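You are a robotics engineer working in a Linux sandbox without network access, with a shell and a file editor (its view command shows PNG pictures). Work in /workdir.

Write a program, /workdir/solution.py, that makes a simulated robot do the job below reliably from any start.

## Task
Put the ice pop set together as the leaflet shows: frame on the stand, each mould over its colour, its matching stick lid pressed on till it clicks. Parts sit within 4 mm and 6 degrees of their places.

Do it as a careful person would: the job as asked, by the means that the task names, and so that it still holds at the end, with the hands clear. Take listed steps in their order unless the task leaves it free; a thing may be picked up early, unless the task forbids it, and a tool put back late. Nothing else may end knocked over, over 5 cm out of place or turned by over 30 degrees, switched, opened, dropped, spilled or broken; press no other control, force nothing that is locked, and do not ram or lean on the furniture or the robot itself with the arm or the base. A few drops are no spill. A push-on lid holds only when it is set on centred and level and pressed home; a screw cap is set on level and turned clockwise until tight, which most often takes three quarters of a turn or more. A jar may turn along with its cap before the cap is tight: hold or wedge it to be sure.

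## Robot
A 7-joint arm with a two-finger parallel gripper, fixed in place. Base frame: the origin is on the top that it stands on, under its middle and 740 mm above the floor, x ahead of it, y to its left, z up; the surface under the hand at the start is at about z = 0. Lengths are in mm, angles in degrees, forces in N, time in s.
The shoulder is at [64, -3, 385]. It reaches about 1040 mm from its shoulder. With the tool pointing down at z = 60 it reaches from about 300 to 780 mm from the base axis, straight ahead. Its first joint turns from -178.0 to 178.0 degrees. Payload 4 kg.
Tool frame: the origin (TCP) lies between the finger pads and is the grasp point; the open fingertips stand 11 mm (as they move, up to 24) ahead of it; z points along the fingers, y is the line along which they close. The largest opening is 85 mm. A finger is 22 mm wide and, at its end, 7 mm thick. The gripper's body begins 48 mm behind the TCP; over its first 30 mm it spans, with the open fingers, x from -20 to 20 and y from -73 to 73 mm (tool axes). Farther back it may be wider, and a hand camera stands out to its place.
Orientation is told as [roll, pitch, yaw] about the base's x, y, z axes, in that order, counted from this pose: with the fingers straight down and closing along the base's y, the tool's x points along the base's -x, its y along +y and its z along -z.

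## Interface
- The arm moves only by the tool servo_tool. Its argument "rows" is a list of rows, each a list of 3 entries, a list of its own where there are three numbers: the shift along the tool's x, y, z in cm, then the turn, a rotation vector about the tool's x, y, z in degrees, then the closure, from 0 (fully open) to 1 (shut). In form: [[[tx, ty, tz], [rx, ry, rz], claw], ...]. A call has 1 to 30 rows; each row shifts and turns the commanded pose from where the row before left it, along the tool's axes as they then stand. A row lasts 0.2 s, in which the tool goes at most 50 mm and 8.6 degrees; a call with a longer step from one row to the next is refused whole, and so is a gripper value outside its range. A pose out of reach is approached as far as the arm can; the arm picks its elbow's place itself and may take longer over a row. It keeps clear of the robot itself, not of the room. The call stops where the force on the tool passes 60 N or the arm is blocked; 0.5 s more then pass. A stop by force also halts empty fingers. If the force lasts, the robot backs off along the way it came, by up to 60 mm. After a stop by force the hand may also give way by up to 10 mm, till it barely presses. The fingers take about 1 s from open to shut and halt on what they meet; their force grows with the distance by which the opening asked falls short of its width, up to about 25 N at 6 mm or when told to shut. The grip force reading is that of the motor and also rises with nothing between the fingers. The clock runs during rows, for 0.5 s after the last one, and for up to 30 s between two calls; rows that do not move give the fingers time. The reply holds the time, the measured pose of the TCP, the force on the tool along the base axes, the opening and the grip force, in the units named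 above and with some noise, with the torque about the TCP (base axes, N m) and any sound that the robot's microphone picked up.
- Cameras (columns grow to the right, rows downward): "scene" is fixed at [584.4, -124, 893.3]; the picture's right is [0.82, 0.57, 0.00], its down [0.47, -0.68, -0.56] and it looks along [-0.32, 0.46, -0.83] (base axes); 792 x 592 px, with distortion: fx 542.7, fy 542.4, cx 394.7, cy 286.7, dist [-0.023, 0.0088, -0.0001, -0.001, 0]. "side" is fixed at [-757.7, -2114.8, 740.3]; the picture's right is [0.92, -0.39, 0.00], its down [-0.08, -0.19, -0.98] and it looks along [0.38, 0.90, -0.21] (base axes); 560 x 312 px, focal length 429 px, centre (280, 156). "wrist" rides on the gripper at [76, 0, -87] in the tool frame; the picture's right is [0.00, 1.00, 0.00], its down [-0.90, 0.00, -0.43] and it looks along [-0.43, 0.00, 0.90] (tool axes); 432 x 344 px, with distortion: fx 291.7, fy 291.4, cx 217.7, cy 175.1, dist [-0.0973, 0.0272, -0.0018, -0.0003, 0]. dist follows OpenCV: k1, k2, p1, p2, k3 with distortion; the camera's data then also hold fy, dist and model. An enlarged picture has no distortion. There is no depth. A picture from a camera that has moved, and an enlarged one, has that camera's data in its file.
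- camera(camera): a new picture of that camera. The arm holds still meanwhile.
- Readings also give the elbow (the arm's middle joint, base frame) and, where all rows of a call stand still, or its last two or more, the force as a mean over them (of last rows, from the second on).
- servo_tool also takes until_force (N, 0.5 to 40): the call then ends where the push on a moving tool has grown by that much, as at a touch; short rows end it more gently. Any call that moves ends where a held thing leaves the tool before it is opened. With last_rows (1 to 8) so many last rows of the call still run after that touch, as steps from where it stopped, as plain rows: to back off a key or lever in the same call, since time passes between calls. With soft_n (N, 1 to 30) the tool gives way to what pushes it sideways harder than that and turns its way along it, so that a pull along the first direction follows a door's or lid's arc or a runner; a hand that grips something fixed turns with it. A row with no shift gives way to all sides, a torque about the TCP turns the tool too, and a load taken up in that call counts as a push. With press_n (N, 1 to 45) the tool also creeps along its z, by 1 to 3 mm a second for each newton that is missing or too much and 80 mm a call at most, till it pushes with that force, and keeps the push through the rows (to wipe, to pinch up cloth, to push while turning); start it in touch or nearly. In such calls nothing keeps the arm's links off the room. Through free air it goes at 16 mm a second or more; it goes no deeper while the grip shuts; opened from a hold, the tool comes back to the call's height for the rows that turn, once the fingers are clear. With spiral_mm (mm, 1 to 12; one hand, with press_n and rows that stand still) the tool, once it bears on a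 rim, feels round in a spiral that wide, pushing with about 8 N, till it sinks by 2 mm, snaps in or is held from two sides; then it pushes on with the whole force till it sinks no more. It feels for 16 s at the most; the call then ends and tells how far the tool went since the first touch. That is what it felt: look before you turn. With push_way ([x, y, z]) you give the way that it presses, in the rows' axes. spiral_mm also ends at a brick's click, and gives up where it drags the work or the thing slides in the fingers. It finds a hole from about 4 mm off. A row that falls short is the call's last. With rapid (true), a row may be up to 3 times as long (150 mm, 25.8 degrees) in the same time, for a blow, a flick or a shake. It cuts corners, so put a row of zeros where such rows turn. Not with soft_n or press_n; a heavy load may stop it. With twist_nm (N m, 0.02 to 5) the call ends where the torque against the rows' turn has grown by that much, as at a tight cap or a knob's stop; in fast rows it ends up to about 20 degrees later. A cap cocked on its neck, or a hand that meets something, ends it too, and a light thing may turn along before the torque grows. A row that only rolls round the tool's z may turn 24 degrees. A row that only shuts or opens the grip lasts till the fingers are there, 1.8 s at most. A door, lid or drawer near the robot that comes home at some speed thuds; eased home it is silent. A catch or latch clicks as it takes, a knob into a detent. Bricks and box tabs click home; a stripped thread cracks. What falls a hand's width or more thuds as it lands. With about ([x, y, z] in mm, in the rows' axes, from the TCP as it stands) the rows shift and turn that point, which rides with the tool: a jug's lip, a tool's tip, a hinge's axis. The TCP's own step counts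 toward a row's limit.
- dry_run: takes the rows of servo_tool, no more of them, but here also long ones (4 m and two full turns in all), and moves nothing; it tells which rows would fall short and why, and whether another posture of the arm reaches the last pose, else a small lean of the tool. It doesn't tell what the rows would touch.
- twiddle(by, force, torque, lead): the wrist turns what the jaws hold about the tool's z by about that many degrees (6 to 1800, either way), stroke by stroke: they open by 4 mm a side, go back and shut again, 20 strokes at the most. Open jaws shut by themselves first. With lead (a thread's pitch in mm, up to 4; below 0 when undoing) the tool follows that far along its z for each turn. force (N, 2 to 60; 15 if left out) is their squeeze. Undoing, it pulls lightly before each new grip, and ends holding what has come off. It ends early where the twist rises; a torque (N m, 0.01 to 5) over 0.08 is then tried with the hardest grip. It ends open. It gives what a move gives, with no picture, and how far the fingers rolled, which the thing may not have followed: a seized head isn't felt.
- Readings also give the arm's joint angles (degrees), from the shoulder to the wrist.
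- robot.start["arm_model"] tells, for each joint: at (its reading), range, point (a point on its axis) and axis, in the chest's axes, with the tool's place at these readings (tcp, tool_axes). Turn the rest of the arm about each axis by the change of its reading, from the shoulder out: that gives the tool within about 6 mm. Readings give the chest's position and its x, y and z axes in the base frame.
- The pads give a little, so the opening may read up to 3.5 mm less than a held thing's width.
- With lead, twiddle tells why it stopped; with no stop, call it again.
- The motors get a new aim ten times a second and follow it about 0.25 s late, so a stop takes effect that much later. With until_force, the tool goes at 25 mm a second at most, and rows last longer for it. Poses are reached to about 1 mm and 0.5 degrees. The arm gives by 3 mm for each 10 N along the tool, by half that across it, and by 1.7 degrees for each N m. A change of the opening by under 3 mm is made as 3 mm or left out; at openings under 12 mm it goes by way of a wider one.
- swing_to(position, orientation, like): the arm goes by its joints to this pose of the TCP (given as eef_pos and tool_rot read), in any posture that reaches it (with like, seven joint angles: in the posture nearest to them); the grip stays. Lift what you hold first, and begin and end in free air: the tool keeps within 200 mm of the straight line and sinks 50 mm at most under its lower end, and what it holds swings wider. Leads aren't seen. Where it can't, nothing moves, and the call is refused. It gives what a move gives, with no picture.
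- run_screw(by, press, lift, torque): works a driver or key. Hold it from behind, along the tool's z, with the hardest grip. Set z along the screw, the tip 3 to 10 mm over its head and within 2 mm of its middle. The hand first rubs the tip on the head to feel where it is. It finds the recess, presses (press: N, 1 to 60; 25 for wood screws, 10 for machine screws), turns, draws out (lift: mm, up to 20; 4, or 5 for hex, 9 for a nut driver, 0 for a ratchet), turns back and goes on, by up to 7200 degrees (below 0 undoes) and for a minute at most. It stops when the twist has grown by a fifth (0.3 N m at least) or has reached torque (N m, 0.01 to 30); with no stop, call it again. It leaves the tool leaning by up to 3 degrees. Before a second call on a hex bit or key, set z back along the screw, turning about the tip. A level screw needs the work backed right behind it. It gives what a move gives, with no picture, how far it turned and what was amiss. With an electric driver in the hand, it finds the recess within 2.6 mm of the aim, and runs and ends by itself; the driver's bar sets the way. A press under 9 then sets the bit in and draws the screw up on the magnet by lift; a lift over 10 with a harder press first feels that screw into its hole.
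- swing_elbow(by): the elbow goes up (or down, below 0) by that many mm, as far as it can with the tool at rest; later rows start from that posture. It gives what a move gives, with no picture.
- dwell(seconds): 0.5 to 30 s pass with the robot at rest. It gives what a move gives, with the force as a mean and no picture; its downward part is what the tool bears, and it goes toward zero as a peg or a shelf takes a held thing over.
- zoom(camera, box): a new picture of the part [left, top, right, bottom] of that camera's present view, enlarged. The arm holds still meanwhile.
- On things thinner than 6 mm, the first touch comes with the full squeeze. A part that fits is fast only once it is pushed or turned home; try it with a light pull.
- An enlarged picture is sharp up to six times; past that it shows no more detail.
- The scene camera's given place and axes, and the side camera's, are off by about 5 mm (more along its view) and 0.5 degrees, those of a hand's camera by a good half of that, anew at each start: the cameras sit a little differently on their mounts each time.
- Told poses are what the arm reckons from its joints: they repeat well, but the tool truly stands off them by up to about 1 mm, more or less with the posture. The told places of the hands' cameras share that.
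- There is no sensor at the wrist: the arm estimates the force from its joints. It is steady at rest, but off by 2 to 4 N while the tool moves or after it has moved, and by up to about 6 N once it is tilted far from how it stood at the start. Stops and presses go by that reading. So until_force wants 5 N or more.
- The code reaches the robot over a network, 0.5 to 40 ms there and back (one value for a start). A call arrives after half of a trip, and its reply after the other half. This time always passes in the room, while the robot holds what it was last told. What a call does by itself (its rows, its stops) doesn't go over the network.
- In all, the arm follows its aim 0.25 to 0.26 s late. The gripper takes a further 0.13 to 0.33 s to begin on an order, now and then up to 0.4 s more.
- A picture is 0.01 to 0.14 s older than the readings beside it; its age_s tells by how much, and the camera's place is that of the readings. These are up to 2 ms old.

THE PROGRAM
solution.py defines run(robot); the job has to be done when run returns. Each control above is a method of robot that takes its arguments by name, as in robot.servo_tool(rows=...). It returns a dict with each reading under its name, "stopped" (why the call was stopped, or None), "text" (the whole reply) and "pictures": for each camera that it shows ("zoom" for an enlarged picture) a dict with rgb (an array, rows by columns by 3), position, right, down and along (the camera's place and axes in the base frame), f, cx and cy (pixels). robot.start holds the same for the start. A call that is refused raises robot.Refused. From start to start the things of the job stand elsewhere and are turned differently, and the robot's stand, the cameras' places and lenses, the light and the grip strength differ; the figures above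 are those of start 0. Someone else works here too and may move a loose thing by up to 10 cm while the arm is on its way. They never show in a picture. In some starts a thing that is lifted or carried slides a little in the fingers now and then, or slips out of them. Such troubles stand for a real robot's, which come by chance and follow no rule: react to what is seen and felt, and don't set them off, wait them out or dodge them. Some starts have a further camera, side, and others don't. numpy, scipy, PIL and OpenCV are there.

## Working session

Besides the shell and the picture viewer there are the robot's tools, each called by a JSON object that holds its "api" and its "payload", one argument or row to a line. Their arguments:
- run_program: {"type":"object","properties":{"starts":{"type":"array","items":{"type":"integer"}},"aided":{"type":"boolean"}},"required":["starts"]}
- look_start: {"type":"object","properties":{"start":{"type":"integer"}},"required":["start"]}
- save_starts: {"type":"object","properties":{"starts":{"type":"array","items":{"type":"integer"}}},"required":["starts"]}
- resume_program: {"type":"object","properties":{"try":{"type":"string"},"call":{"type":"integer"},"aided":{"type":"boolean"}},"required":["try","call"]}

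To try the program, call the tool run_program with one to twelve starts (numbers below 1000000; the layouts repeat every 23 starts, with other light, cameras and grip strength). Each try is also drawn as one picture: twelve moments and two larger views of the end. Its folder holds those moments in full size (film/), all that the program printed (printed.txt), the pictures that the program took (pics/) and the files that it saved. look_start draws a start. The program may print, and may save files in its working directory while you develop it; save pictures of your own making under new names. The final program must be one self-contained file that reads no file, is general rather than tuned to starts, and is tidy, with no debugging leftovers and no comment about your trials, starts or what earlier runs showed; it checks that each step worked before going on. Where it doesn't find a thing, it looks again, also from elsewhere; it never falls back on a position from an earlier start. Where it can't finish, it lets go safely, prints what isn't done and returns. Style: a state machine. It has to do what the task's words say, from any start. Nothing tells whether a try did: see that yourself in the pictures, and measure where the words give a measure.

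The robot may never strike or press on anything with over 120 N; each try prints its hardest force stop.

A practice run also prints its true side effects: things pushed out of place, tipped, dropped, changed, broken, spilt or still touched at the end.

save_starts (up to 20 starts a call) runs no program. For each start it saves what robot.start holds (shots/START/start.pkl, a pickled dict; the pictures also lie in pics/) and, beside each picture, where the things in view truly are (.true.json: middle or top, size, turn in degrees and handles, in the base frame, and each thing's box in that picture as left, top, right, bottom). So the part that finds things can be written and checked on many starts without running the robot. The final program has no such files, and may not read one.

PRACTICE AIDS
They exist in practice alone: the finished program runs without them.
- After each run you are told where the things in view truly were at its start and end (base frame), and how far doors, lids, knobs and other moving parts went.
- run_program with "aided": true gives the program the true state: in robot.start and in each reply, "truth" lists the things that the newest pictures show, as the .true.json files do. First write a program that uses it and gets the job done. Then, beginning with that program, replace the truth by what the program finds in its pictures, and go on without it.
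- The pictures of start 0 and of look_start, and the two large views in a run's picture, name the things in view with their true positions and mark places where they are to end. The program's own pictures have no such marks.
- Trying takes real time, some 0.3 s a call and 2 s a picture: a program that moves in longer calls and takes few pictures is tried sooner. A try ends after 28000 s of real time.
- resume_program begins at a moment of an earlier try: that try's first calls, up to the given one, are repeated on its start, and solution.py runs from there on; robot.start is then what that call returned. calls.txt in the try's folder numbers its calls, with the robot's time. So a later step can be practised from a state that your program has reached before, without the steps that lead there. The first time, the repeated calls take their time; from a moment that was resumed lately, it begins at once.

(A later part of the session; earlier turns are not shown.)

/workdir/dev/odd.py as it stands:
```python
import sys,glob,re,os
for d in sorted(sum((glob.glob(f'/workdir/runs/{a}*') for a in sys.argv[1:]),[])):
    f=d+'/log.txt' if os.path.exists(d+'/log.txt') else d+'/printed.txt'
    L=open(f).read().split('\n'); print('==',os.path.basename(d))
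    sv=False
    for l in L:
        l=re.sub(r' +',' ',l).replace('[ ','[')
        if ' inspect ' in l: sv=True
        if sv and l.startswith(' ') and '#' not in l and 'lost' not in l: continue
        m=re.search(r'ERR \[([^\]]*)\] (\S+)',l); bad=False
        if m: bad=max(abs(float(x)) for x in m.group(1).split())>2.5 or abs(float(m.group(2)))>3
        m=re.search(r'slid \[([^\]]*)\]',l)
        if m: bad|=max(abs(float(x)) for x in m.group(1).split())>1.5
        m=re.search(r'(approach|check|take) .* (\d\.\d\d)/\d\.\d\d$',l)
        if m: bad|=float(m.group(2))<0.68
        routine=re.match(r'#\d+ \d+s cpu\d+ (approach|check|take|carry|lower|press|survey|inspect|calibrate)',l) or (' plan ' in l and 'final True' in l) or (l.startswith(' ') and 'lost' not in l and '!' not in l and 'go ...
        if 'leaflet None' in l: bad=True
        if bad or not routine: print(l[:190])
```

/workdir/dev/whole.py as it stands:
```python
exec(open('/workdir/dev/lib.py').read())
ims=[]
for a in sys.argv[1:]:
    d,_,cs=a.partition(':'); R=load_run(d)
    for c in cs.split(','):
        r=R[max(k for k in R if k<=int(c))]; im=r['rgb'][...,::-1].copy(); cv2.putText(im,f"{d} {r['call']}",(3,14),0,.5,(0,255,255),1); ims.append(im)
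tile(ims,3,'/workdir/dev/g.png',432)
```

View /workdir/dev/g.png

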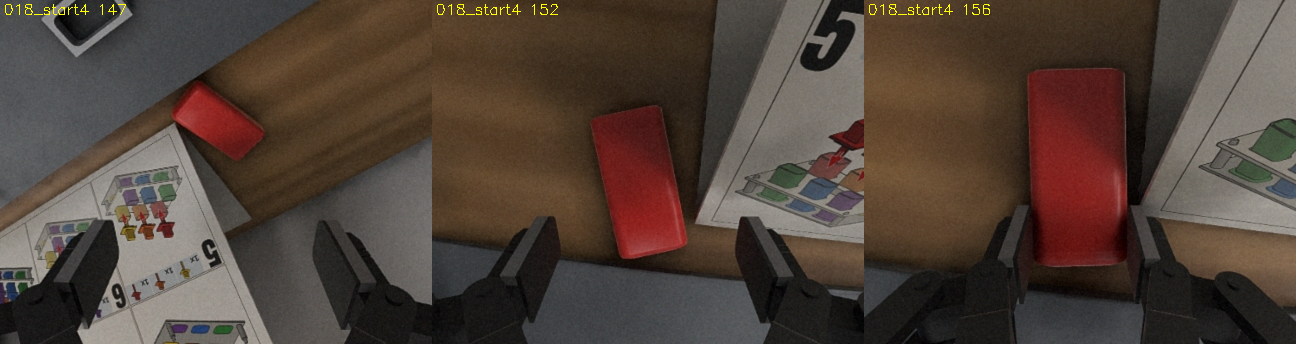

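{"api": "run_program", "payload": {
  "starts": [1001,2517,33333,48211,57002,61234,70707,88123,91919,123456,654321,777001],
  "aided": true
}}

```text
start 1001: the program ran to its end; ended at 349 s after 318 calls; force stops 0; side effects: none; picture: runs/019_start1001/film.png
truly, at the start (base frame, mm): white frame middle [405.0, 270.0, 34.0], turned -90.0 degrees; red pop mould middle [373.0, 640.0, 57.0], turned -81.0 degrees; orange pop mould middle [194.0, 560.0, 57.0], turned -88.0 degrees; yellow pop mould middle [439.0, 547.0, 57.0], turned -40.0 degrees; green pop mould middle [290.0, 677.0, 57.0], turned -151.0 degrees; blue pop mould middle [465.0, 632.0, 57.0], turned 178.0 degrees; purple pop mould middle [169.0, 476.0, 57.0], turned 156.0 degrees; red stick lid middle [245.0, -50.0, 66.0], turned -90.0 degrees; orange stick lid middle [395.0, 35.0, 66.0], turned -90.0 degrees; yellow stick lid middle [320.0, 35.0, 66.0], turned -90.0 degrees; green stick lid middle [395.0, -50.0, 66.0], turned -90.0 degrees; blue stick lid middle [245.0, 35.0, 66.0], turned -90.0 degrees; purple stick lid middle [320.0, -50.0, 66.0], turned -90.0 degrees; steel stand middle [225.0, 270.0, 43.0], turned -90.0 degrees; grey prep board middle [300.0, 270.0, 36.0], turned -90.0 degrees
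truly, at the end (base frame, mm): white frame middle [225.0, 270.0, 72.0], turned -90.0 degrees; red pop mould middle [262.0, 339.0, 65.0], turned -90.0 degrees; orange pop mould middle [262.0, 270.0, 65.0], turned -90.0 degrees; yellow pop mould middle [262.0, 203.0, 65.0], turned -90.0 degrees; green pop mould middle [188.0, 339.0, 65.0], turned -90.0 degrees; blue pop mould middle [188.0, 270.0, 65.0], turned 90.0 degrees; purple pop mould middle [188.0, 202.0, 65.0], turned 90.0 degrees; red stick lid middle [262.0, 339.0, 94.0], turned 90.0 degrees; orange stick lid middle [262.0, 270.0, 94.0], turned -90.0 degrees; yellow stick lid middle [262.0, 203.0, 94.0], turned -89.0 degrees; green stick lid middle [188.0, 339.0, 94.0], turned 89.0 degrees; blue stick lid middle [188.0, 270.0, 94.0], turned -90.0 degrees; purple stick lid middle [188.0, 202.0, 94.0], turned 90.0 degrees; steel stand middle [225.0, 270.0, 43.0], turned -90.0 degrees; grey prep board middle [300.0, 270.0, 36.0], turned -90.0 degrees; leaflet middle [605.0, 278.0, 133.0], turned -93.0 degrees
The ice pop set is put together.

start 2517: the program ran to its end; ended at 482 s after 402 calls; force stops 0; side effects: none; picture: runs/019_start2517/film.png
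truly, at the start (base frame, mm): white frame middle [455.0, 320.0, 34.0], turned -90.0 degrees; red pop mould middle [481.0, 580.0, 57.0], turned -97.0 degrees; orange pop mould middle [227.0, 550.0, 57.0], turned -20.0 degrees; yellow pop mould middle [333.0, 636.0, 57.0], turned 108.0 degrees; green pop mould middle [427.0, 790.0, 11.0], turned -169.0 degrees; blue pop mould middle [591.0, 647.0, 11.0], turned 82.0 degrees; purple pop mould middle [226.0, 697.0, 57.0], turned -44.0 degrees; red stick lid middle [295.0, 0.0, 66.0], turned -90.0 degrees; orange stick lid middle [445.0, 85.0, 66.0], turned -90.0 degrees; yellow stick lid middle [370.0, 85.0, 66.0], turned -90.0 degrees; green stick lid middle [445.0, 0.0, 66.0], turned -90.0 degrees; blue stick lid middle [295.0, 85.0, 66.0], turned -90.0 degrees; purple stick lid middle [370.0, 0.0, 66.0], turned -90.0 degrees; steel stand middle [275.0, 320.0, 43.0], turned -90.0 degrees; grey prep board middle [350.0, 320.0, 36.0], turned -90.0 degrees
truly, at the end (base frame, mm): white frame middle [276.0, 320.0, 72.0], turned -90.0 degrees; red pop mould middle [313.0, 389.0, 65.0], turned -90.0 degrees; orange pop mould middle [312.0, 321.0, 65.0], turned -90.0 degrees; yellow pop mould middle [312.0, 253.0, 65.0], turned 90.0 degrees; green pop mould middle [240.0, 388.0, 65.0], turned 90.0 degrees; blue pop mould middle [239.0, 319.0, 65.0], turned 90.0 degrees; purple pop mould middle [240.0, 253.0, 65.0], turned -90.0 degrees; red stick lid middle [313.0, 389.0, 94.0], turned -90.0 degrees; orange stick lid middle [312.0, 321.0, 94.0], turned -90.0 degrees; yellow stick lid middle [312.0, 253.0, 94.0], turned -90.0 degrees; green stick lid middle [240.0, 388.0, 94.0], turned 90.0 degrees; blue stick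 lid middle [239.0, 319.0, 94.0], turned -90.0 degrees; purple stick lid middle [240.0, 253.0, 94.0], turned -90.0 degrees; steel stand middle [275.0, 320.0, 43.0], turned -90.0 degrees; grey prep board middle [350.0, 320.0, 36.0], turned -90.0 degrees; leaflet middle [660.0, 321.0, 133.0], turned -90.0 degrees
The ice pop set is put together.

start 33333: the program ran to its end; ended at 420 s after 375 calls; force stops 0; side effects: none; picture: runs/019_start33333/film.png
truly, at the start (base frame, mm): white frame middle [619.0, 46.0, 34.0], turned -135.0 degrees; red pop mould middle [725.0, 272.0, 57.0], turned -135.0 degrees; orange pop mould middle [603.0, 393.0, 57.0], turned 62.0 degrees; yellow pop mould middle [635.0, 269.0, 57.0], turned 35.0 degrees; green pop mould middle [788.0, 433.0, 57.0], turned 29.0 degrees; blue pop mould middle [964.0, 189.0, 11.0], turned 58.0 degrees; purple pop mould middle [672.0, 325.0, 57.0], turned -135.0 degrees; red stick lid middle [279.0, -67.0, 66.0], turned -135.0 degrees; orange stick lid middle [445.0, -113.0, 66.0], turned -135.0 degrees; yellow stick lid middle [392.0, -60.0, 66.0], turned -135.0 degrees; green stick lid middle [385.0, -173.0, 66.0], turned -135.0 degrees; blue stick lid middle [339.0, -7.0, 66.0], turned -135.0 degrees; purple stick lid middle [332.0, -120.0, 66.0], turned -135.0 degrees; leaflet middle [713.0, -146.0, 133.0], turned -133.0 degrees; grey prep board middle [544.0, 120.0, 36.0], turned -135.0 degrees
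truly, at the end (base frame, mm): white frame middle [492.0, 174.0, 72.0], turned -135.0 degrees; red pop mould middle [565.0, 195.0, 65.0], turned -135.0 degrees; orange pop mould middle [519.0, 149.0, 65.0], turned 45.0 degrees; yellow pop mould middle [469.0, 99.0, 65.0], turned 45.0 degrees; green pop mould middle [516.0, 247.0, 65.0], turned 45.0 degrees; blue pop mould middle [467.0, 200.0, 65.0], turned -135.0 degrees; purple pop mould middle [419.0, 152.0, 65.0], turned -135.0 degrees; red stick lid middle [565.0, 195.0, 94.0], turned -135.0 degrees; orange stick lid middle [519.0, 149.0, 94.0], turned -135.0 degrees; yellow stick lid middle [469.0, 99.0, 94.0], turned -135.0 degrees; green stick lid middle [516.0, 247.0, 94.0], turned -135.0 degrees; blue stick lid middle [467.0, 200.0, 94.0], turned -134.0 degrees; purple stick lid middle [419.0, 152.0, 94.0], turned -135.0 degrees; steel stand middle [492.0, 173.0, 43.0], turned -135.0 degrees; grey prep board middle [545.0, 120.0, 36.0], turned -135.0 degrees
The ice pop set is put together.

start 48211: the program ran to its end; ended at 375 s after 322 calls; force stops 0; side effects: none; picture: runs/019_start48211/film.png
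truly, at the start (base frame, mm): white frame middle [455.0, 220.0, 34.0], turned -90.0 degrees; red pop mould middle [370.0, 455.0, 57.0], turned -90.0 degrees; orange pop mould middle [196.0, 472.0, 57.0], turned -137.0 degrees; yellow pop mould middle [526.0, 459.0, 57.0], turned 162.0 degrees; green pop mould middle [438.0, 601.0, 57.0], turned -74.0 degrees; blue pop mould middle [336.0, 617.0, 57.0], turned 61.0 degrees; purple pop mould middle [261.0, 617.0, 57.0], turned -142.0 degrees; red stick lid middle [295.0, -100.0, 66.0], turned -90.0 degrees; orange stick lid middle [445.0, -15.0, 66.0], turned -90.0 degrees; yellow stick lid middle [370.0, -15.0, 66.0], turned -90.0 degrees; green stick lid middle [445.0, -100.0, 66.0], turned -90.0 degrees; blue stick lid middle [295.0, -15.0, 66.0], turned -90.0 degrees; purple stick lid middle [370.0, -100.0, 66.0], turned -90.0 degrees; steel stand middle [275.0, 220.0, 43.0], turned -90.0 degrees
truly, at the end (base frame, mm): white frame middle [275.0, 220.0, 72.0], turned -90.0 degrees; red pop mould middle [310.0, 287.0, 65.0], turned -90.0 degrees; orange pop mould middle [311.0, 220.0, 65.0], turned -90.0 degrees; yellow pop mould middle [311.0, 152.0, 65.0], turned -90.0 degrees; green pop mould middle [239.0, 288.0, 65.0], turned -90.0 degrees; blue pop mould middle [238.0, 221.0, 65.0], turned 89.0 degrees; purple pop mould middle [238.0, 152.0, 65.0], turned -90.0 degrees; red stick lid middle [310.0, 287.0, 94.0], turned 90.0 degrees; orange stick lid middle [311.0, 220.0, 94.0], turned 89.0 degrees; yellow stick lid middle [311.0, 152.0, 94.0], turned 89.0 degrees; green stick lid middle [239.0, 288.0, 94.0], turned 90.0 degrees; blue stick lid middle [238.0, 221.0, 94.0], turned -90.0 degrees;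 purple stick lid middle [238.0, 152.0, 94.0], turned 89.0 degrees; steel stand middle [275.0, 220.0, 43.0], turned -90.0 degrees; grey prep board middle [350.0, 220.0, 36.0], turned -90.0 degrees; leaflet middle [663.0, 222.0, 133.0], turned -89.0 degrees
The ice pop set is put together.

start 57002: the program ran to its end; ended at 667 s after 483 calls; force stops 0; side effects: none; picture: runs/019_start57002/film.png
truly, at the start (base frame, mm): white frame middle [455.0, 220.0, 34.0], turned -90.0 degrees; red pop mould middle [400.0, 691.0, 11.0], turned 7.0 degrees; orange pop mould middle [207.0, 474.0, 57.0], turned -93.0 degrees; yellow pop mould middle [472.0, 571.0, 57.0], turned -71.0 degrees; green pop mould middle [517.0, 503.0, 57.0], turned 38.0 degrees; blue pop mould middle [326.0, 691.0, 21.0], turned 98.0 degrees; purple pop mould middle [261.0, 394.0, 57.0], turned 110.0 degrees; red stick lid middle [295.0, -100.0, 66.0], turned -90.0 degrees; orange stick lid middle [445.0, -15.0, 66.0], turned -90.0 degrees; yellow stick lid middle [370.0, -15.0, 66.0], turned -90.0 degrees; green stick lid middle [445.0, -100.0, 66.0], turned -90.0 degrees; blue stick lid middle [295.0, -15.0, 66.0], turned -90.0 degrees; purple stick lid middle [370.0, -100.0, 66.0], turned -90.0 degrees; leaflet middle [657.0, 113.0, 133.0], turned -90.0 degrees; grey prep board middle [350.0, 220.0, 36.0], turned -90.0 degrees; steel stand middle [275.0, 220.0, 43.0], turned -90.0 degrees
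truly, at the end (base frame, mm): white frame middle [275.0, 220.0, 72.0], turned -90.0 degrees; red pop mould middle [312.0, 288.0, 65.0], turned -90.0 degrees; orange pop mould middle [312.0, 219.0, 65.0], turned -90.0 degrees; yellow pop mould middle [311.0, 152.0, 65.0], turned -90.0 degrees; green pop mould middle [241.0, 289.0, 65.0], turned 90.0 degrees; blue pop mould middle [238.0, 221.0, 65.0], turned 89.0 degrees; purple pop mould middle [240.0, 153.0, 65.0], turned 90.0 degrees; red stick lid middle [312.0, 288.0, 94.0], turned 90.0 degrees; orange stick lid middle [312.0, 219.0, 94.0], turned 90.0 degrees; yellow stick lid middle [311.0, 152.0, 94.0], turned 90.0 degrees; green stick lid middle [241.0, 289.0, 94.0], turned 90.0 degrees; blue stick lid middle [238.0, 221.0, 94.0], turned -90.0 degrees; purple stick lid middle [240.0, 153.0, 94.0], turned 90.0 degrees; steel stand middle [275.0, 220.0, 43.0], turned -90.0 degrees; grey prep board middle [350.0, 220.0, 36.0], turned -90.0 degrees; leaflet middle [657.0, 113.0, 133.0], turned -90.0 degrees
The ice pop set is put together.

start 61234: the program ran to its end; ended at 476 s after 384 calls; force stops 0; side effects: none; picture: runs/019_start61234/film.png
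truly, at the start (base frame, mm): white frame middle [455.0, 220.0, 34.0], turned -90.0 degrees; red pop mould middle [400.0, 691.0, 11.0], turned 7.0 degrees; orange pop mould middle [207.0, 474.0, 57.0], turned -93.0 degrees; yellow pop mould middle [472.0, 571.0, 57.0], turned -71.0 degrees; green pop mould middle [517.0, 503.0, 57.0], turned 38.0 degrees; blue pop mould middle [326.0, 691.0, 21.0], turned 98.0 degrees; purple pop mould middle [261.0, 394.0, 57.0], turned 110.0 degrees; red stick lid middle [295.0, -100.0, 66.0], turned -90.0 degrees; orange stick lid middle [445.0, -15.0, 66.0], turned -90.0 degrees; yellow stick lid middle [370.0, -15.0, 66.0], turned -90.0 degrees; green stick lid middle [445.0, -100.0, 66.0], turned -90.0 degrees; blue stick lid middle [295.0, -15.0, 66.0], turned -90.0 degrees; purple stick lid middle [370.0, -100.0, 66.0], turned -90.0 degrees; steel stand middle [275.0, 220.0, 43.0], turned -90.0 degrees; grey prep board middle [350.0, 220.0, 36.0], turned -90.0 degrees
truly, at the end (base frame, mm): white frame middle [274.0, 221.0, 72.0], turned -90.0 degrees; red pop mould middle [311.0, 290.0, 65.0], turned -90.0 degrees; orange pop mould middle [311.0, 222.0, 65.0], turned -90.0 degrees; yellow pop mould middle [311.0, 153.0, 65.0], turned -90.0 degrees; green pop mould middle [238.0, 290.0, 65.0], turned 90.0 degrees; blue pop mould middle [237.0, 220.0, 65.0], turned -90.0 degrees; purple pop mould middle [238.0, 154.0, 65.0], turned 90.0 degrees; red stick lid middle [311.0, 290.0, 94.0], turned 90.0 degrees; orange stick lid middle [311.0, 222.0, 94.0], turned 91.0 degrees; yellow stick lid middle [311.0, 153.0, 94.0], turned 90.0 degrees; green stick lid middle [238.0, 290.0, 94.0], turned 90.0 degrees; blue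 stick lid middle [237.0, 220.0, 94.0], turned -90.0 degrees; purple stick lid middle [238.0, 154.0, 94.0], turned 90.0 degrees; steel stand middle [275.0, 220.0, 43.0], turned -90.0 degrees; grey prep board middle [350.0, 220.0, 36.0], turned -90.0 degrees; leaflet middle [657.0, 113.0, 133.0], turned -90.0 degrees
The ice pop set is put together.

start 70707: the program ran to its end; ended at 367 s after 321 calls; force stops 0; side effects: none; picture: runs/019_start70707/film.png
truly, at the start (base frame, mm): white frame middle [455.0, 220.0, 34.0], turned -90.0 degrees; red pop mould middle [306.0, 590.0, 57.0], turned 127.0 degrees; orange pop mould middle [215.0, 435.0, 57.0], turned -158.0 degrees; yellow pop mould middle [445.0, 621.0, 57.0], turned 80.0 degrees; green pop mould middle [518.0, 502.0, 57.0], turned -166.0 degrees; blue pop mould middle [372.0, 591.0, 57.0], turned -166.0 degrees; purple pop mould middle [227.0, 513.0, 57.0], turned 2.0 degrees; red stick lid middle [295.0, -100.0, 66.0], turned -90.0 degrees; orange stick lid middle [445.0, -15.0, 66.0], turned -90.0 degrees; yellow stick lid middle [370.0, -15.0, 66.0], turned -90.0 degrees; green stick lid middle [445.0, -100.0, 66.0], turned -90.0 degrees; blue stick lid middle [295.0, -15.0, 66.0], turned -90.0 degrees; purple stick lid middle [370.0, -100.0, 66.0], turned -90.0 degrees; steel stand middle [275.0, 220.0, 43.0], turned -90.0 degrees
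truly, at the end (base frame, mm): white frame middle [275.0, 220.0, 72.0], turned -90.0 degrees; red pop mould middle [312.0, 287.0, 65.0], turned 90.0 degrees; orange pop mould middle [312.0, 221.0, 65.0], turned -90.0 degrees; yellow pop mould middle [313.0, 151.0, 65.0], turned 90.0 degrees; green pop mould middle [239.0, 287.0, 65.0], turned -89.0 degrees; blue pop mould middle [238.0, 221.0, 65.0], turned -90.0 degrees; purple pop mould middle [238.0, 151.0, 65.0], turned 90.0 degrees; red stick lid middle [312.0, 287.0, 94.0], turned 90.0 degrees; orange stick lid middle [312.0, 221.0, 94.0], turned 90.0 degrees; yellow stick lid middle [313.0, 151.0, 94.0], turned 90.0 degrees; green stick lid middle [239.0, 287.0, 94.0], turned 90.0 degrees; blue stick lid middle [238.0, 221.0, 94.0], turned -90.0 degrees; purple stick lid middle [238.0, 151.0, 94.0], turned 90.0 degrees; steel stand middle [275.0, 220.0, 43.0], turned -90.0 degrees; grey prep board middle [350.0, 220.0, 36.0], turned -90.0 degrees; leaflet middle [659.0, 181.0, 133.0], turned -88.0 degrees
The ice pop set is put together.

start 88123: the program ran to its end; ended at 477 s after 402 calls; force stops 0; side effects: none; picture: runs/019_start88123/film.png
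truly, at the start (base frame, mm): white frame middle [455.0, 320.0, 34.0], turned -90.0 degrees; red pop mould middle [481.0, 580.0, 57.0], turned -97.0 degrees; orange pop mould middle [227.0, 550.0, 57.0], turned -20.0 degrees; yellow pop mould middle [333.0, 636.0, 57.0], turned 108.0 degrees; green pop mould middle [427.0, 790.0, 11.0], turned -169.0 degrees; blue pop mould middle [591.0, 647.0, 11.0], turned 82.0 degrees; purple pop mould middle [226.0, 697.0, 57.0], turned -44.0 degrees; red stick lid middle [295.0, 0.0, 66.0], turned -90.0 degrees; orange stick lid middle [445.0, 85.0, 66.0], turned -90.0 degrees; yellow stick lid middle [370.0, 85.0, 66.0], turned -90.0 degrees; green stick lid middle [445.0, 0.0, 66.0], turned -90.0 degrees; blue stick lid middle [295.0, 85.0, 66.0], turned -90.0 degrees; purple stick lid middle [370.0, 0.0, 66.0], turned -90.0 degrees; steel stand middle [275.0, 320.0, 43.0], turned -90.0 degrees; grey prep board middle [350.0, 320.0, 36.0], turned -90.0 degrees
truly, at the end (base frame, mm): white frame middle [275.0, 321.0, 72.0], turned -90.0 degrees; red pop mould middle [311.0, 390.0, 65.0], turned -90.0 degrees; orange pop mould middle [311.0, 321.0, 65.0], turned -90.0 degrees; yellow pop mould middle [310.0, 252.0, 65.0], turned 91.0 degrees; green pop mould middle [240.0, 388.0, 65.0], turned 90.0 degrees; blue pop mould middle [239.0, 319.0, 65.0], turned 90.0 degrees; purple pop mould middle [239.0, 253.0, 65.0], turned -90.0 degrees; red stick lid middle [311.0, 390.0, 94.0], turned -89.0 degrees; orange stick lid middle [311.0, 321.0, 94.0], turned -89.0 degrees; yellow stick lid middle [310.0, 252.0, 94.0], turned -89.0 degrees; green stick lid middle [240.0, 388.0, 94.0], turned 90.0 degrees; blue stick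 lid middle [239.0, 319.0, 94.0], turned -89.0 degrees; purple stick lid middle [239.0, 253.0, 94.0], turned 90.0 degrees; steel stand middle [275.0, 320.0, 43.0], turned -90.0 degrees; grey prep board middle [350.0, 320.0, 36.0], turned -90.0 degrees; leaflet middle [660.0, 321.0, 133.0], turned -90.0 degrees
The ice pop set is put together.

start 91919: the program ran to its end; ended at 388 s after 331 calls; force stops 0; side effects: none; picture: runs/019_start91919/film.png
truly, at the start (base frame, mm): white frame middle [405.0, 270.0, 34.0], turned -90.0 degrees; red pop mould middle [371.0, 673.0, 57.0], turned -167.0 degrees; orange pop mould middle [218.0, 439.0, 57.0], turned 162.0 degrees; yellow pop mould middle [295.0, 545.0, 57.0], turned -125.0 degrees; green pop mould middle [278.0, 677.0, 57.0], turned 148.0 degrees; blue pop mould middle [443.0, 607.0, 57.0], turned -25.0 degrees; purple pop mould middle [162.0, 598.0, 57.0], turned 89.0 degrees; red stick lid middle [245.0, -50.0, 66.0], turned -90.0 degrees; orange stick lid middle [395.0, 35.0, 66.0], turned -90.0 degrees; yellow stick lid middle [320.0, 35.0, 66.0], turned -90.0 degrees; green stick lid middle [395.0, -50.0, 66.0], turned -90.0 degrees; blue stick lid middle [245.0, 35.0, 66.0], turned -90.0 degrees; purple stick lid middle [320.0, -50.0, 66.0], turned -90.0 degrees; steel stand middle [225.0, 270.0, 43.0], turned -90.0 degrees
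truly, at the end (base frame, mm): white frame middle [225.0, 270.0, 72.0], turned -90.0 degrees; red pop mould middle [261.0, 338.0, 65.0], turned -90.0 degrees; orange pop mould middle [262.0, 269.0, 65.0], turned -90.0 degrees; yellow pop mould middle [261.0, 201.0, 65.0], turned -90.0 degrees; green pop mould middle [190.0, 339.0, 65.0], turned 90.0 degrees; blue pop mould middle [190.0, 269.0, 65.0], turned -90.0 degrees; purple pop mould middle [189.0, 201.0, 65.0], turned 90.0 degrees; red stick lid middle [261.0, 338.0, 94.0], turned 91.0 degrees; orange stick lid middle [262.0, 269.0, 94.0], turned -90.0 degrees; yellow stick lid middle [261.0, 201.0, 94.0], turned -90.0 degrees; green stick lid middle [190.0, 339.0, 94.0], turned 90.0 degrees; blue stick lid middle [190.0, 269.0, 94.0], turned -90.0 degrees; purple stick lid middle [189.0, 201.0, 94.0], turned 91.0 degrees; steel stand middle [225.0, 270.0, 43.0], turned -90.0 degrees; grey prep board middle [300.0, 270.0, 36.0], turned -90.0 degrees; leaflet middle [605.0, 294.0, 133.0], turned -89.0 degrees
The ice pop set is put together.

start 123456: the program ran to its end; ended at 343 s after 332 calls; force stops 0; side effects: none; picture: runs/019_start123456/film.png
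truly, at the start (base frame, mm): white frame middle [455.0, 370.0, 34.0], turned -90.0 degrees; red pop mould middle [496.0, 709.0, 57.0], turned -159.0 degrees; orange pop mould middle [222.0, 683.0, 57.0], turned 8.0 degrees; yellow pop mould middle [384.0, 775.0, 57.0], turned -98.0 degrees; green pop mould middle [505.0, 761.0, 57.0], turned 154.0 degrees; blue pop mould middle [331.0, 670.0, 57.0], turned -130.0 degrees; purple pop mould middle [207.0, 543.0, 57.0], turned 43.0 degrees; red stick lid middle [295.0, 50.0, 66.0], turned -90.0 degrees; orange stick lid middle [445.0, 135.0, 66.0], turned -90.0 degrees; yellow stick lid middle [370.0, 135.0, 66.0], turned -90.0 degrees; green stick lid middle [445.0, 50.0, 66.0], turned -90.0 degrees; blue stick lid middle [295.0, 135.0, 66.0], turned -90.0 degrees; purple stick lid middle [370.0, 50.0, 66.0], turned -90.0 degrees; grey prep board middle [350.0, 370.0, 36.0], turned -90.0 degrees; steel stand middle [275.0, 370.0, 43.0], turned -90.0 degrees; leaflet middle [653.0, 349.0, 133.0], turned -93.0 degrees
truly, at the end (base frame, mm): white frame middle [275.0, 371.0, 72.0], turned -90.0 degrees; red pop mould middle [312.0, 437.0, 65.0], turned -90.0 degrees; orange pop mould middle [311.0, 370.0, 65.0], turned 90.0 degrees; yellow pop mould middle [311.0, 303.0, 65.0], turned -90.0 degrees; green pop mould middle [239.0, 440.0, 65.0], turned 90.0 degrees; blue pop mould middle [238.0, 370.0, 65.0], turned -90.0 degrees; purple pop mould middle [239.0, 302.0, 65.0], turned 90.0 degrees; red stick lid middle [312.0, 437.0, 94.0], turned -90.0 degrees; orange stick lid middle [311.0, 370.0, 94.0], turned -90.0 degrees; yellow stick lid middle [311.0, 303.0, 94.0], turned -90.0 degrees; green stick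 lid middle [239.0, 440.0, 94.0], turned -90.0 degrees; blue stick lid middle [238.0, 370.0, 94.0], turned -90.0 degrees; purple stick lid middle [239.0, 302.0, 94.0], turned -90.0 degrees; steel stand middle [275.0, 370.0, 43.0], turned -90.0 degrees; grey prep board middle [350.0, 370.0, 36.0], turned -90.0 degrees; leaflet middle [653.0, 349.0, 133.0], turned -93.0 degrees
The ice pop set is put together.

start 654321: the program ran to its end; ended at 382 s after 320 calls; force stops 0; side effects: none; picture: runs/019_start654321/film.png
truly, at the start (base frame, mm): white frame middle [455.0, 220.0, 34.0], turned -90.0 degrees; red pop mould middle [406.0, 614.0, 57.0], turned 30.0 degrees; orange pop mould middle [208.0, 446.0, 57.0], turned 123.0 degrees; yellow pop mould middle [497.0, 620.0, 57.0], turned 128.0 degrees; green pop mould middle [307.0, 624.0, 57.0], turned -92.0 degrees; blue pop mould middle [493.0, 473.0, 57.0], turned -106.0 degrees; purple pop mould middle [204.0, 567.0, 57.0], turned 153.0 degrees; red stick lid middle [295.0, -100.0, 66.0], turned -90.0 degrees; orange stick lid middle [445.0, -15.0, 66.0], turned -90.0 degrees; yellow stick lid middle [370.0, -15.0, 66.0], turned -90.0 degrees; green stick lid middle [445.0, -100.0, 66.0], turned -90.0 degrees; blue stick lid middle [295.0, -15.0, 66.0], turned -90.0 degrees; purple stick lid middle [370.0, -100.0, 66.0], turned -90.0 degrees; grey prep board middle [350.0, 220.0, 36.0], turned -90.0 degrees; leaflet middle [657.0, 271.0, 133.0], turned -89.0 degrees
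truly, at the end (base frame, mm): white frame middle [276.0, 221.0, 72.0], turned -90.0 degrees; red pop mould middle [312.0, 289.0, 65.0], turned 90.0 degrees; orange pop mould middle [311.0, 220.0, 65.0], turned 89.0 degrees; yellow pop mould middle [312.0, 152.0, 65.0], turned 90.0 degrees; green pop mould middle [240.0, 289.0, 65.0], turned -90.0 degrees; blue pop mould middle [241.0, 222.0, 65.0], turned -90.0 degrees; purple pop mould middle [241.0, 154.0, 65.0], turned 90.0 degrees; red stick lid middle [312.0, 289.0, 94.0], turned 90.0 degrees; orange stick lid middle [311.0, 220.0, 94.0], turned 89.0 degrees; yellow stick lid middle [312.0, 152.0, 94.0], turned 89.0 degrees; green stick lid middle [240.0, 289.0, 94.0], turned 90.0 degrees; blue stick lid middle [241.0, 222.0, 94.0], turned -90.0 degrees; purple stick lid middle [241.0, 154.0, 94.0], turned 90.0 degrees; steel stand middle [275.0, 220.0, 43.0], turned -90.0 degrees; grey prep board middle [350.0, 220.0, 36.0], turned -90.0 degrees; leaflet middle [657.0, 271.0, 133.0], turned -89.0 degrees
The ice pop set is put together.

start 777001: the program ran to its end; ended at 198 s after 183 calls; force stops 0; side effects: none; picture: runs/019_start777001/film.png
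truly, at the start (base frame, mm): white frame middle [455.0, 370.0, 34.0], turned -90.0 degrees; red pop mould middle [496.0, 709.0, 57.0], turned -159.0 degrees; orange pop mould middle [222.0, 683.0, 57.0], turned 8.0 degrees; yellow pop mould middle [384.0, 775.0, 57.0], turned -98.0 degrees; green pop mould middle [505.0, 761.0, 57.0], turned 154.0 degrees; blue pop mould middle [331.0, 670.0, 57.0], turned -130.0 degrees; purple pop mould middle [207.0, 543.0, 57.0], turned 43.0 degrees; red stick lid middle [295.0, 50.0, 66.0], turned -90.0 degrees; orange stick lid middle [445.0, 135.0, 66.0], turned -90.0 degrees; yellow stick lid middle [370.0, 135.0, 66.0], turned -90.0 degrees; green stick lid middle [445.0, 50.0, 66.0], turned -90.0 degrees; blue stick lid middle [295.0, 135.0, 66.0], turned -90.0 degrees; purple stick lid middle [370.0, 50.0, 66.0], turned -90.0 degrees; grey prep board middle [350.0, 370.0, 36.0], turned -90.0 degrees; steel stand middle [275.0, 370.0, 43.0], turned -90.0 degrees; leaflet middle [653.0, 349.0, 133.0], turned -93.0 degrees
truly, at the end (base frame, mm): white frame middle [354.0, 378.0, 65.0], turned -90.0 degrees; red pop mould middle [496.0, 709.0, 57.0], turned -159.0 degrees; orange pop mould middle [222.0, 683.0, 57.0], turned 8.0 degrees; yellow pop mould middle [384.0, 775.0, 57.0], turned -98.0 degrees; green pop mould middle [505.0, 761.0, 57.0], turned 154.0 degrees; blue pop mould middle [331.0, 670.0, 57.0], turned -130.0 degrees; purple pop mould middle [207.0, 543.0, 57.0], turned 43.0 degrees; red stick lid middle [295.0, 50.0, 66.0], turned -90.0 degrees; orange stick lid middle [445.0, 135.0, 66.0], turned -90.0 degrees; yellow stick lid middle [370.0, 135.0, 66.0], turned -90.0 degrees; green stick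 lid middle [445.0, 50.0, 66.0], turned -90.0 degrees; blue stick lid middle [295.0, 135.0, 66.0], turned -90.0 degrees; purple stick lid middle [370.0, 50.0, 66.0], turned -90.0 degrees; steel stand middle [275.0, 370.0, 43.0], turned -90.0 degrees; grey prep board middle [350.0, 370.0, 36.0], turned -90.0 degrees; leaflet middle [653.0, 349.0, 133.0], turned -93.0 degrees
Not done: frame, yellow mould, orange mould, red mould, purple mould, blue mould, green mould, yellow lid, orange lid, red lid, purple lid, blue lid, green lid
```

```bash
cd /workdir; sed -n '/ survey /,$p' runs/019_start777001/log.txt | grep -v "^      [a-z]* \(mould\|lid\)" | cut -c1-220 | head -60; python3 dev/odd.py 019 | grep -v 777001 | cut -c1-230 | head -50
```

```text
#37 32s cpu16 survey leaflet [207.8 -17.2   0.    0.   -0.   -2.7]
      frame [454.9 369.9  34.4] y89.9 t0.0 ERR [-0.1 -0.1  0.4] -0.1 tilt 0
#38 32s cpu0 plan frame w12 lean0 open34 c3 final True [275. 370.  66.]
#42 51s cpu0 approach [455.2 370.2  34.4] y89.9 t0.0 ERR [0.2 0.2 0.4] -0.1 tilt 0 0.98/0.58
#46 56s cpu0 take w12.0 bias [ 0.1  0.2  0.1 -0.  -0.1  0. ] 0.98/0.37
      #49 ! stopped in row 5: the held thing left the tool; the commanded pose is now the measured one {} [275.5, 369.6, 133.3] [0.1, 0.6, -2.8] 0.0
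      #49 ! move off [ 0.5 -0.2  0.6] 0.1 joints [76.1, 40.5, 24.3, 110.6, -28.2, 34.7, 56.5] F [ 0.1  0.6 -2.8]
carry: stopped in row 5: the held thing left the tool
#73 81s cpu7 choose frame [354.  377.9  65.7] y90.0 t43.3 ERR [-0.  -0.1  0.7] -0.0 tilt 43 0.42/0.12 0.25/0.99 0.95/0.97
plan: no way to move the frame was found
#98 106s cpu8 choose frame [354.1 378.1  65.7] y90.0 t43.2 ERR [0.1 0.1 0.7] -0.0 tilt 43 0.95/1.00 0.29/0.96 0.95/1.00
plan: no way to move the frame was found
#120 128s cpu7 choose frame [354.1 378.1  65.6] y90.0 t43.3 ERR [0.1 0.1 0.6] -0.0 tilt 43 0.96/0.97 0.25/0.98 0.22/0.96
plan: no way to move the frame was found
#172 185s cpu13 choose frame [354.3 377.9  65.8] y89.9 t43.4 ERR [ 0.3 -0.1  0.8] -0.1 tilt 43 0.97/0.73 0.35/0.36 0.00/0.04
plan: no way to move the frame was found
#181 196s cpu0 inspect       frame lost
Not done: frame, yellow mould, orange mould, red mould, purple mould, blue mould, green mould, yellow lid, orange lid, red lid, purple lid, blue lid, green lid
dry 31s
== 019_start1001
The ice pop set is put together.
dry 23s
== 019_start123456
The ice pop set is put together.
dry 23s
== 019_start2517
#134 148s cpu16 plan blue mould w44 lean135 open66 c229 final False [404. 477. 24.]
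#148 180s cpu1 carry slid [0.2 -0.2 2.2 -0.2 -0.8 0.2] [426.4 439.5 80.9] y29.8 t90.2 ERR [0.4 -0.5 -1.1] 0.8 tilt 89 0.85/0.40 0.24/0.59
#153 185s cpu2 plan blue mould w44 lean32 open66 c75 final False [425. 440. 14.]
#168 211s cpu1 carry slid [-2.7 0. 2.7 0.1 1.7 -0.1] [426.8 438.2 111.2] y29.9 t1.9 ERR [0.8 -1.8 -1.8] -0.1 tilt 0 0.85/0.86 0.88/0.84
#193 240s cpu8 plan green mould w44 lean145 open66 c219 final False [446. 403. 24.]
#207 264s cpu1 carry slid [-1.8 0.1 2.7 0. 1. 0. ] [423.8 442.2 76.1] y-149.9 t88.0 ERR [-0.2 1.2 -3.9] 0.1 tilt 89 0.60/0.50 0.17/0.62
#212 270s cpu1 plan green mould w44 lean50 open66 c82 final False [425. 440. 14.]
#221 283s cpu0 take w43.7 bias [-0. 0. 0. 0. 0. 0.] 0.67/0.89
#226 291s cpu1 carry slid [-0.5 0.2 1.6 0.1 -0.6 0.1] [426.1 440.1 111.3] y60.2 t0.5 ERR [0.1 0.1 0.3] 0.2 tilt 0 0.96/0.88 0.43/0.81
 #230 ! twisted [108.4, 90.8, 86.5, 77.1, -42.2, 65.7, -73.6] [-62.0, 402.9, 372.9]
#267 340s cpu0 carry slid [-1.5 0.1 0.7 0.1 4.2 0. ] [311. 254.1 164.4] y89.6 t4.0 ERR [-0. 2.1 -0.6] -0.4 tilt 0 0.80/0.35 0.99/0.19
The ice pop set is put together.
dry 40s
== 019_start33333
#136 156s cpu13 plan blue mould w44 lean145 open80 c264 final False [672. 112. 24.]
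#144 179s cpu0 take w43.7 bias [0. -0. -0. 0. 0. 0.] 0.62/0.46
#149 186s cpu1 carry slid [-1.5 -0.1 4.7 -0. 2.6 0.1] [683.3 157. 75.9] y165.1 t86.7 ERR [1.3 2. -4.1] 1.1 tilt 89 0.78/0.45 0.36/0.60
 #153 ! twisted [-37.2, 92.2, -70.2, 75.6, 33.1, 36.4, 72.2] [389.1, -261.8, 375.1]
#157 196s cpu1 plan blue mould w44 lean75 open66 c98 final False [683. 153. 14.]
The ice pop set is put together.
dry 33s
== 019_start48211
#72 90s cpu0 carry slid [-0.1 -0.1 -4. -0.1 0. -0. ] [310.5 152.3 124.5] y-90.3 t0.1 ERR [-0.5 1.3 -0.5] -0.3 tilt 0 0.94/0.60 0.98/0.47
#92 110s cpu0 carry slid [-0.1 -0.2 -5.1 -0.1 -0.7 -0. ] [311.2 219.2 125.7] y89.5 t0.9 ERR [0.2 0.2 0.7] -0.5 tilt 1 0.95/0.61 0.97/0.51
 #115 ! stopped in row 2: it sank and bears again, or is held from two sides; the commanded pose is now the measured one {'the tool went since the first touch': [-2.2, -2.6, -43.5]} [310.0, 
#215 252s cpu0 carry slid [1.2 0.1 2. 0.1 -0.4 0. ] [311.8 222.5 164.1] y-90.6 t0.3 ERR [-0.2 1.5 2.1] 0.4 tilt 0 0.88/0.44 0.99/0.16
#259 308s cpu0 carry slid [2.1 0. 10.4 -0. -1.7 0. ] [238.9 151.1 155.9] y-90.6 t1.6 ERR [-0.1 1.1 0.9] 0.4 tilt 1 0.93/0.43 0.99/0.18
The ice pop set is put together.
dry 23s
== 019_start57002
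#99 117s cpu10 plan red mould w42 lean105 open64 c205 final False [464. 376. 24.]
#113 145s cpu1 carry slid [-0.4 0.3 0.8 0. 2.4 0.1] [484.6 338.9 81.9] y29.8 t86.6 ERR [-0.4 -1.1 0.9] -0.2 tilt 89 0.90/0.83 0.00/1.00
#118 151s cpu2 plan red mould w44 lean50 open66 c78 final False [425. 340. 14.]
#176 215s cpu6 plan blue mould w24 lean105 open46 c98 final False [446. 303. 34.]
#189 237s cpu1 carry slid [0. -0. 0. 0. 0. 0.] [425. 339.4 92.2] y109.2 t89.0 ERR [20. -35.6 24.2] -9.8 tilt 25 0.24/0.58 0.37/0.80
 #192 ! {'the tool went since the first touch': [0.2, -0.1, -0.1]} [412.3, 362.8, 98.6] [2.3, -1.4, 4.3] 23.2
lower: the blue mould did not go down to its place
#199 262s cpu1 carry slid [0. -0. 0. 0. 0. 0.] [424.4 339.3 91.9] y120.1 t89.4 ERR [20.4 -35.7 24.9] 0.1 tilt 26 0.27/0.51 0.38/0.82
 #202 ! {'the tool went since the first touch': [0.3, 0.4, -0.1]} [412.0, 362.6, 98.2] [-1.7, 1.9, 8.3] 23.2
lower: the blue mould did not go down to its place
#205 284s cpu7 replan blue mould w24 lean105 open46 c39 final False [446. 303. 34.]
#209 294s cpu1 carry slid [0. -0. 0. 0. 0. 0.] [425. 339.6 91.3] y119.6 t88.9 ERR [20. -35.4 24.3] 0.6 tilt 25 0.28/0.50 0.41/0.84
 #212 ! {'the tool went since the first touch': [0.1, -0.1, -0.1]} [412.5, 362.0, 98.3] [0.2, 0.8, 4.9] 23.2
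```

View /workdir/runs/019_start777001/film.png

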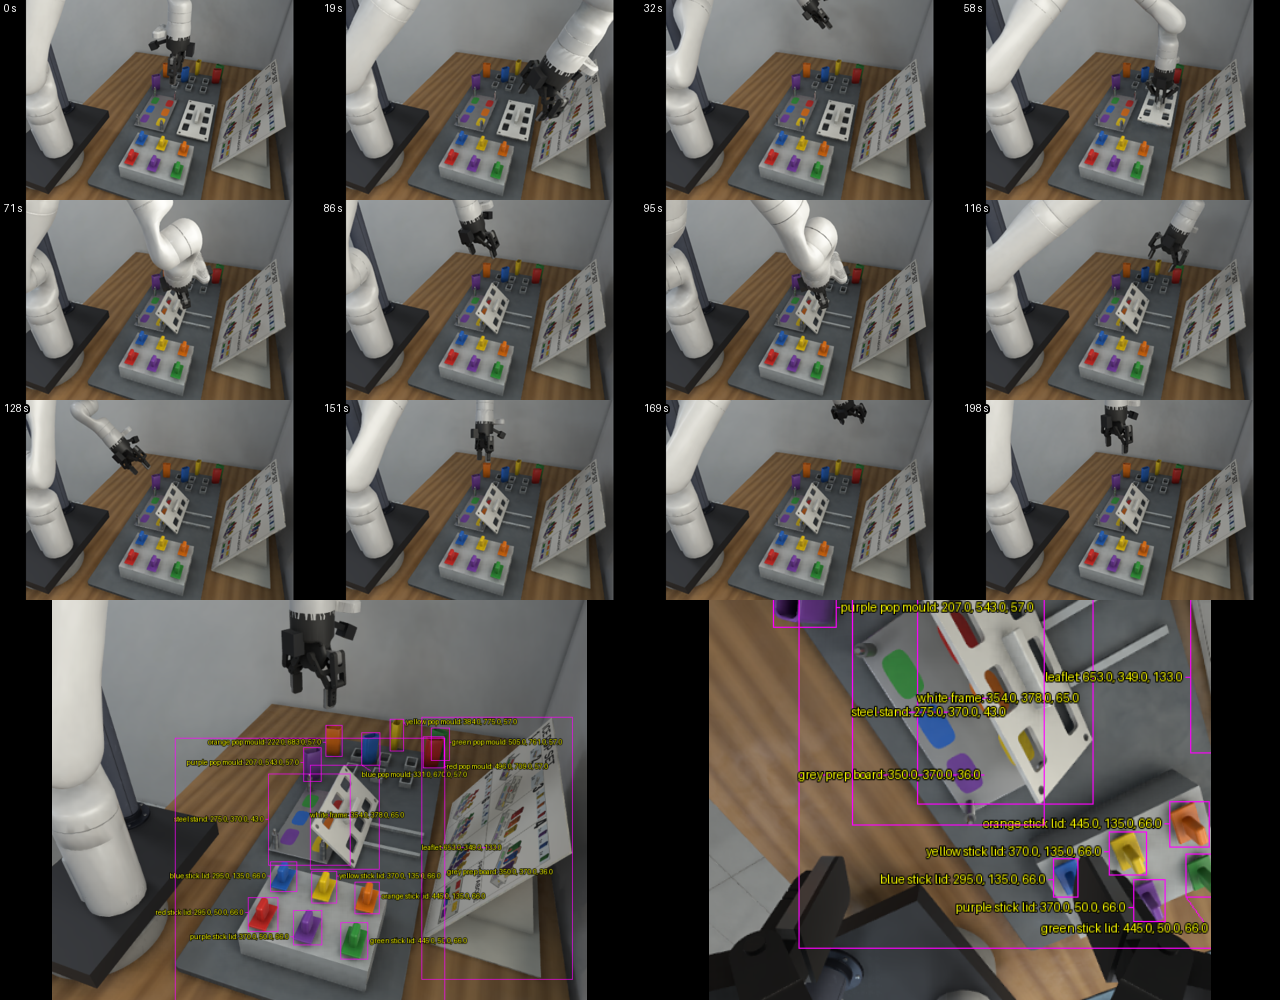

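```bash
cd /workdir; python3 dev/odd.py 019 | sed -n '/57002/,$p' | sed -n '15,70p' | grep -v "no way\|choose frame" | cut -c1-200 | head -42;  sed -n '/^#176 /,/^#189 /p' runs/019_start57002/log.txt | cut -c1-200; python3 dev/whole.py 019_start57002:180,184,189 019_start61234:170,180,190
```

```text
lower: the blue mould did not go down to its place
#215 316s cpu7 replan blue mould w24 lean105 open46 c39 final False [446. 303. 34.]
#219 326s cpu1 carry slid [0. -0. 0. 0. 0. 0.] [423.6 339.4 90.5] y108.0 t89.1 ERR [19.6 -35.6 24.5] -12.0 tilt 25 0.31/0.48 0.40/0.82
 #222 ! {'the tool went since the first touch': [0.2, 0.2, 0.0]} [412.5, 362.9, 98.4] [-0.2, 0.0, 7.1] 23.2
lower: the blue mould did not go down to its place
#225 348s cpu7 replan blue mould w24 lean105 open46 c39 final False [446. 303. 34.]
#229 358s cpu1 carry slid [0. -0. 0. 0. 0. 0.] [424.9 339.3 90.7] y119.6 t89.1 ERR [19.9 -35.7 24.7] -0.4 tilt 26 0.24/0.58 0.35/0.74
 #232 ! {'the tool went since the first touch': [0.0, 0.2, 0.0]} [412.4, 362.6, 98.0] [2.4, -0.6, 11.0] 23.2
lower: the blue mould did not go down to its place
#250 391s cpu1 choose blue mould [414.3 357.2 56.6] y119.9 t0.0 ERR [0.3 -0.8 -0.4] -0.1 tilt 0 0.91/1.00 0.67/1.00 0.91/1.00
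#302 453s cpu0 carry slid [0.5 0. 4.1 0. -0.3 -0. ] [312. 151.4 162.4] y-90.0 t0.5 ERR [0. 0.4 0.4] 0.0 tilt 0 0.91/0.36 0.99/0.18
#325 482s cpu0 carry slid [0.8 0. 2.5 0. -0.2 -0. ] [311.8 220. 164.1] y-90.5 t0.1 ERR [-0.2 1. 2.1] -0.5 tilt 0 0.90/0.42 0.98/0.14
 #416 ! stopped in row 11: the held thing left the tool; the commanded pose is now the measured one {'heard': 'thud'} [412.7, 116.5, 257.4] [0.1, 2.0, 0.2] 0.0
 #416 ! move off [172.2 -171.1 -0.1] 98.1 joints [41.4, 21.0, 30.2, 114.0, -13.6, 48.6, -12.2] F [0.1 2. 0.2]
carry: stopped in row 11: the held thing left the tool
#429 601s cpu1 choose green lid [446.8 140.2 29.9] y135.3 t92.7 ERR [-0.2 0.2 -0.1] 0.3 tilt 92 0.17/1.00 0.11/1.00 0.00/0.23
#430 601s cpu1 plan green lid w26 lean75 open48 c124 final False [445. -100. 80.]
#443 618s cpu1 carry slid [0.6 -0.1 -1.7 0.1 0.8 0.2] [444.7 -101.1 140.7] y129.8 t0.8 ERR [-1.3 -0.1 0.7] 0.8 tilt 1 0.96/0.50 0.02/0.70
The ice pop set is put together.
dry 58s
== 019_start61234
#96 113s cpu10 plan red mould w42 lean105 open64 c205 final False [462. 377. 24.]
#110 144s cpu1 carry slid [-0.6 -0. 0.4 0.1 2.1 -0.1] [484.4 341.5 82.9] y30.6 t86.9 ERR [-0.6 -0.5 0.9] -0.4 tilt 89 0.85/0.89 0.00/1.00
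#115 150s cpu2 plan red mould w44 lean50 open66 c76 final False [439. 340. 14.]
#174 212s cpu6 plan blue mould w24 lean105 open46 c98 final False [445. 304. 34.]
#178 224s cpu0 approach [325.9 690. 21.4] y102.9 t88.9 ERR [-0.1 -1. 0.4] 4.9 tilt 89 0.83/0.92
#187 234s cpu1 carry slid [0.4 -0.1 -0.6 0.1 0. -0.1] [423.9 341.2 93. ] y125.7 t89.0 ERR [-1.1 -0.8 0. ] 20.7 tilt 89 0.90/0.50 0.57/0.52
 #210 ! stopped in row 2: it sank and bears again, or is held from two sides; the commanded pose is now the measured one {'the tool went since the first touch': [-0.9, -3.3, -39.8]} [236.5, 
The ice pop set is put together.
dry 36s
== 019_start654321
#92 114s cpu0 carry slid [-0.1 0.1 -3. 0. -0.2 0. ] [311.9 220.1 123.8] y89.8 t0.3 ERR [-0.1 0.1 -0.2] -0.2 tilt 0 0.88/0.58 0.97/0.48
#132 158s cpu0 carry slid [0.6 0. 1.4 0. -2. 0. ] [240.2 151.1 120.5] y89.8 t2.0 ERR [0.2 0.1 0.5] -0.2 tilt 1 0.84/0.69 0.96/0.25
#300 362s cpu0 carry slid [0.5 -0. 4.8 0.1 0.4 -0. ] [240.3 289.6 161.8] y-90.4 t0.5 ERR [-0.7 0.6 1.8] 0.6 tilt 1 0.84/0.37 0.83/0.23
The ice pop set is put together.
dry 23s
== 019_start70707
 #75 ! stopped in row 2: it sank and bears again, or is held from two sides; the commanded pose is now the measured one {'the tool went since the first touch': [0.4, -3.0, -43.7]} [313.1, 14
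#112 130s cpu0 carry slid [0.3 -0.4 0.7 -0.2 1.6 -0.1] [310.5 289.2 119. ] y90.6 t1.3 ERR [-0.5 1.2 0. ] 0.6 tilt 0 0.87/0.62 0.98/0.43
#257 300s cpu0 carry slid [1.5 0.1 3.9 -0. -1. -0. ] [239.1 149.2 160.4] y-89.7 t1.0 ERR [0.1 1.2 0.4] 0.3 tilt 1 0.91/0.41 0.93/0.29
The ice pop set is put together.
dry 25s
#176 215s cpu6 plan blue mould w24 lean105 open46 c98 final False [446. 303.  34.]
#180 227s cpu0 approach [326.5 690.4  21.5] y98.6 t89.0 ERR [ 0.5 -0.6  0.5] 0.6 tilt 89 0.93/0.87
#184 231s cpu0 take w23.9 bias [ 0.4  0.2  0.4 -0.  -1.   0.1] 0.92/0.43
#189 237s cpu1 carry slid [ 0. -0.  0.  0.  0.  0.] [425.  339.4  92.2] y109.2 t89.0 ERR [ 20.  -35.6  24.2] -9.8 tilt 25 0.24/0.58 0.37/0.80
```

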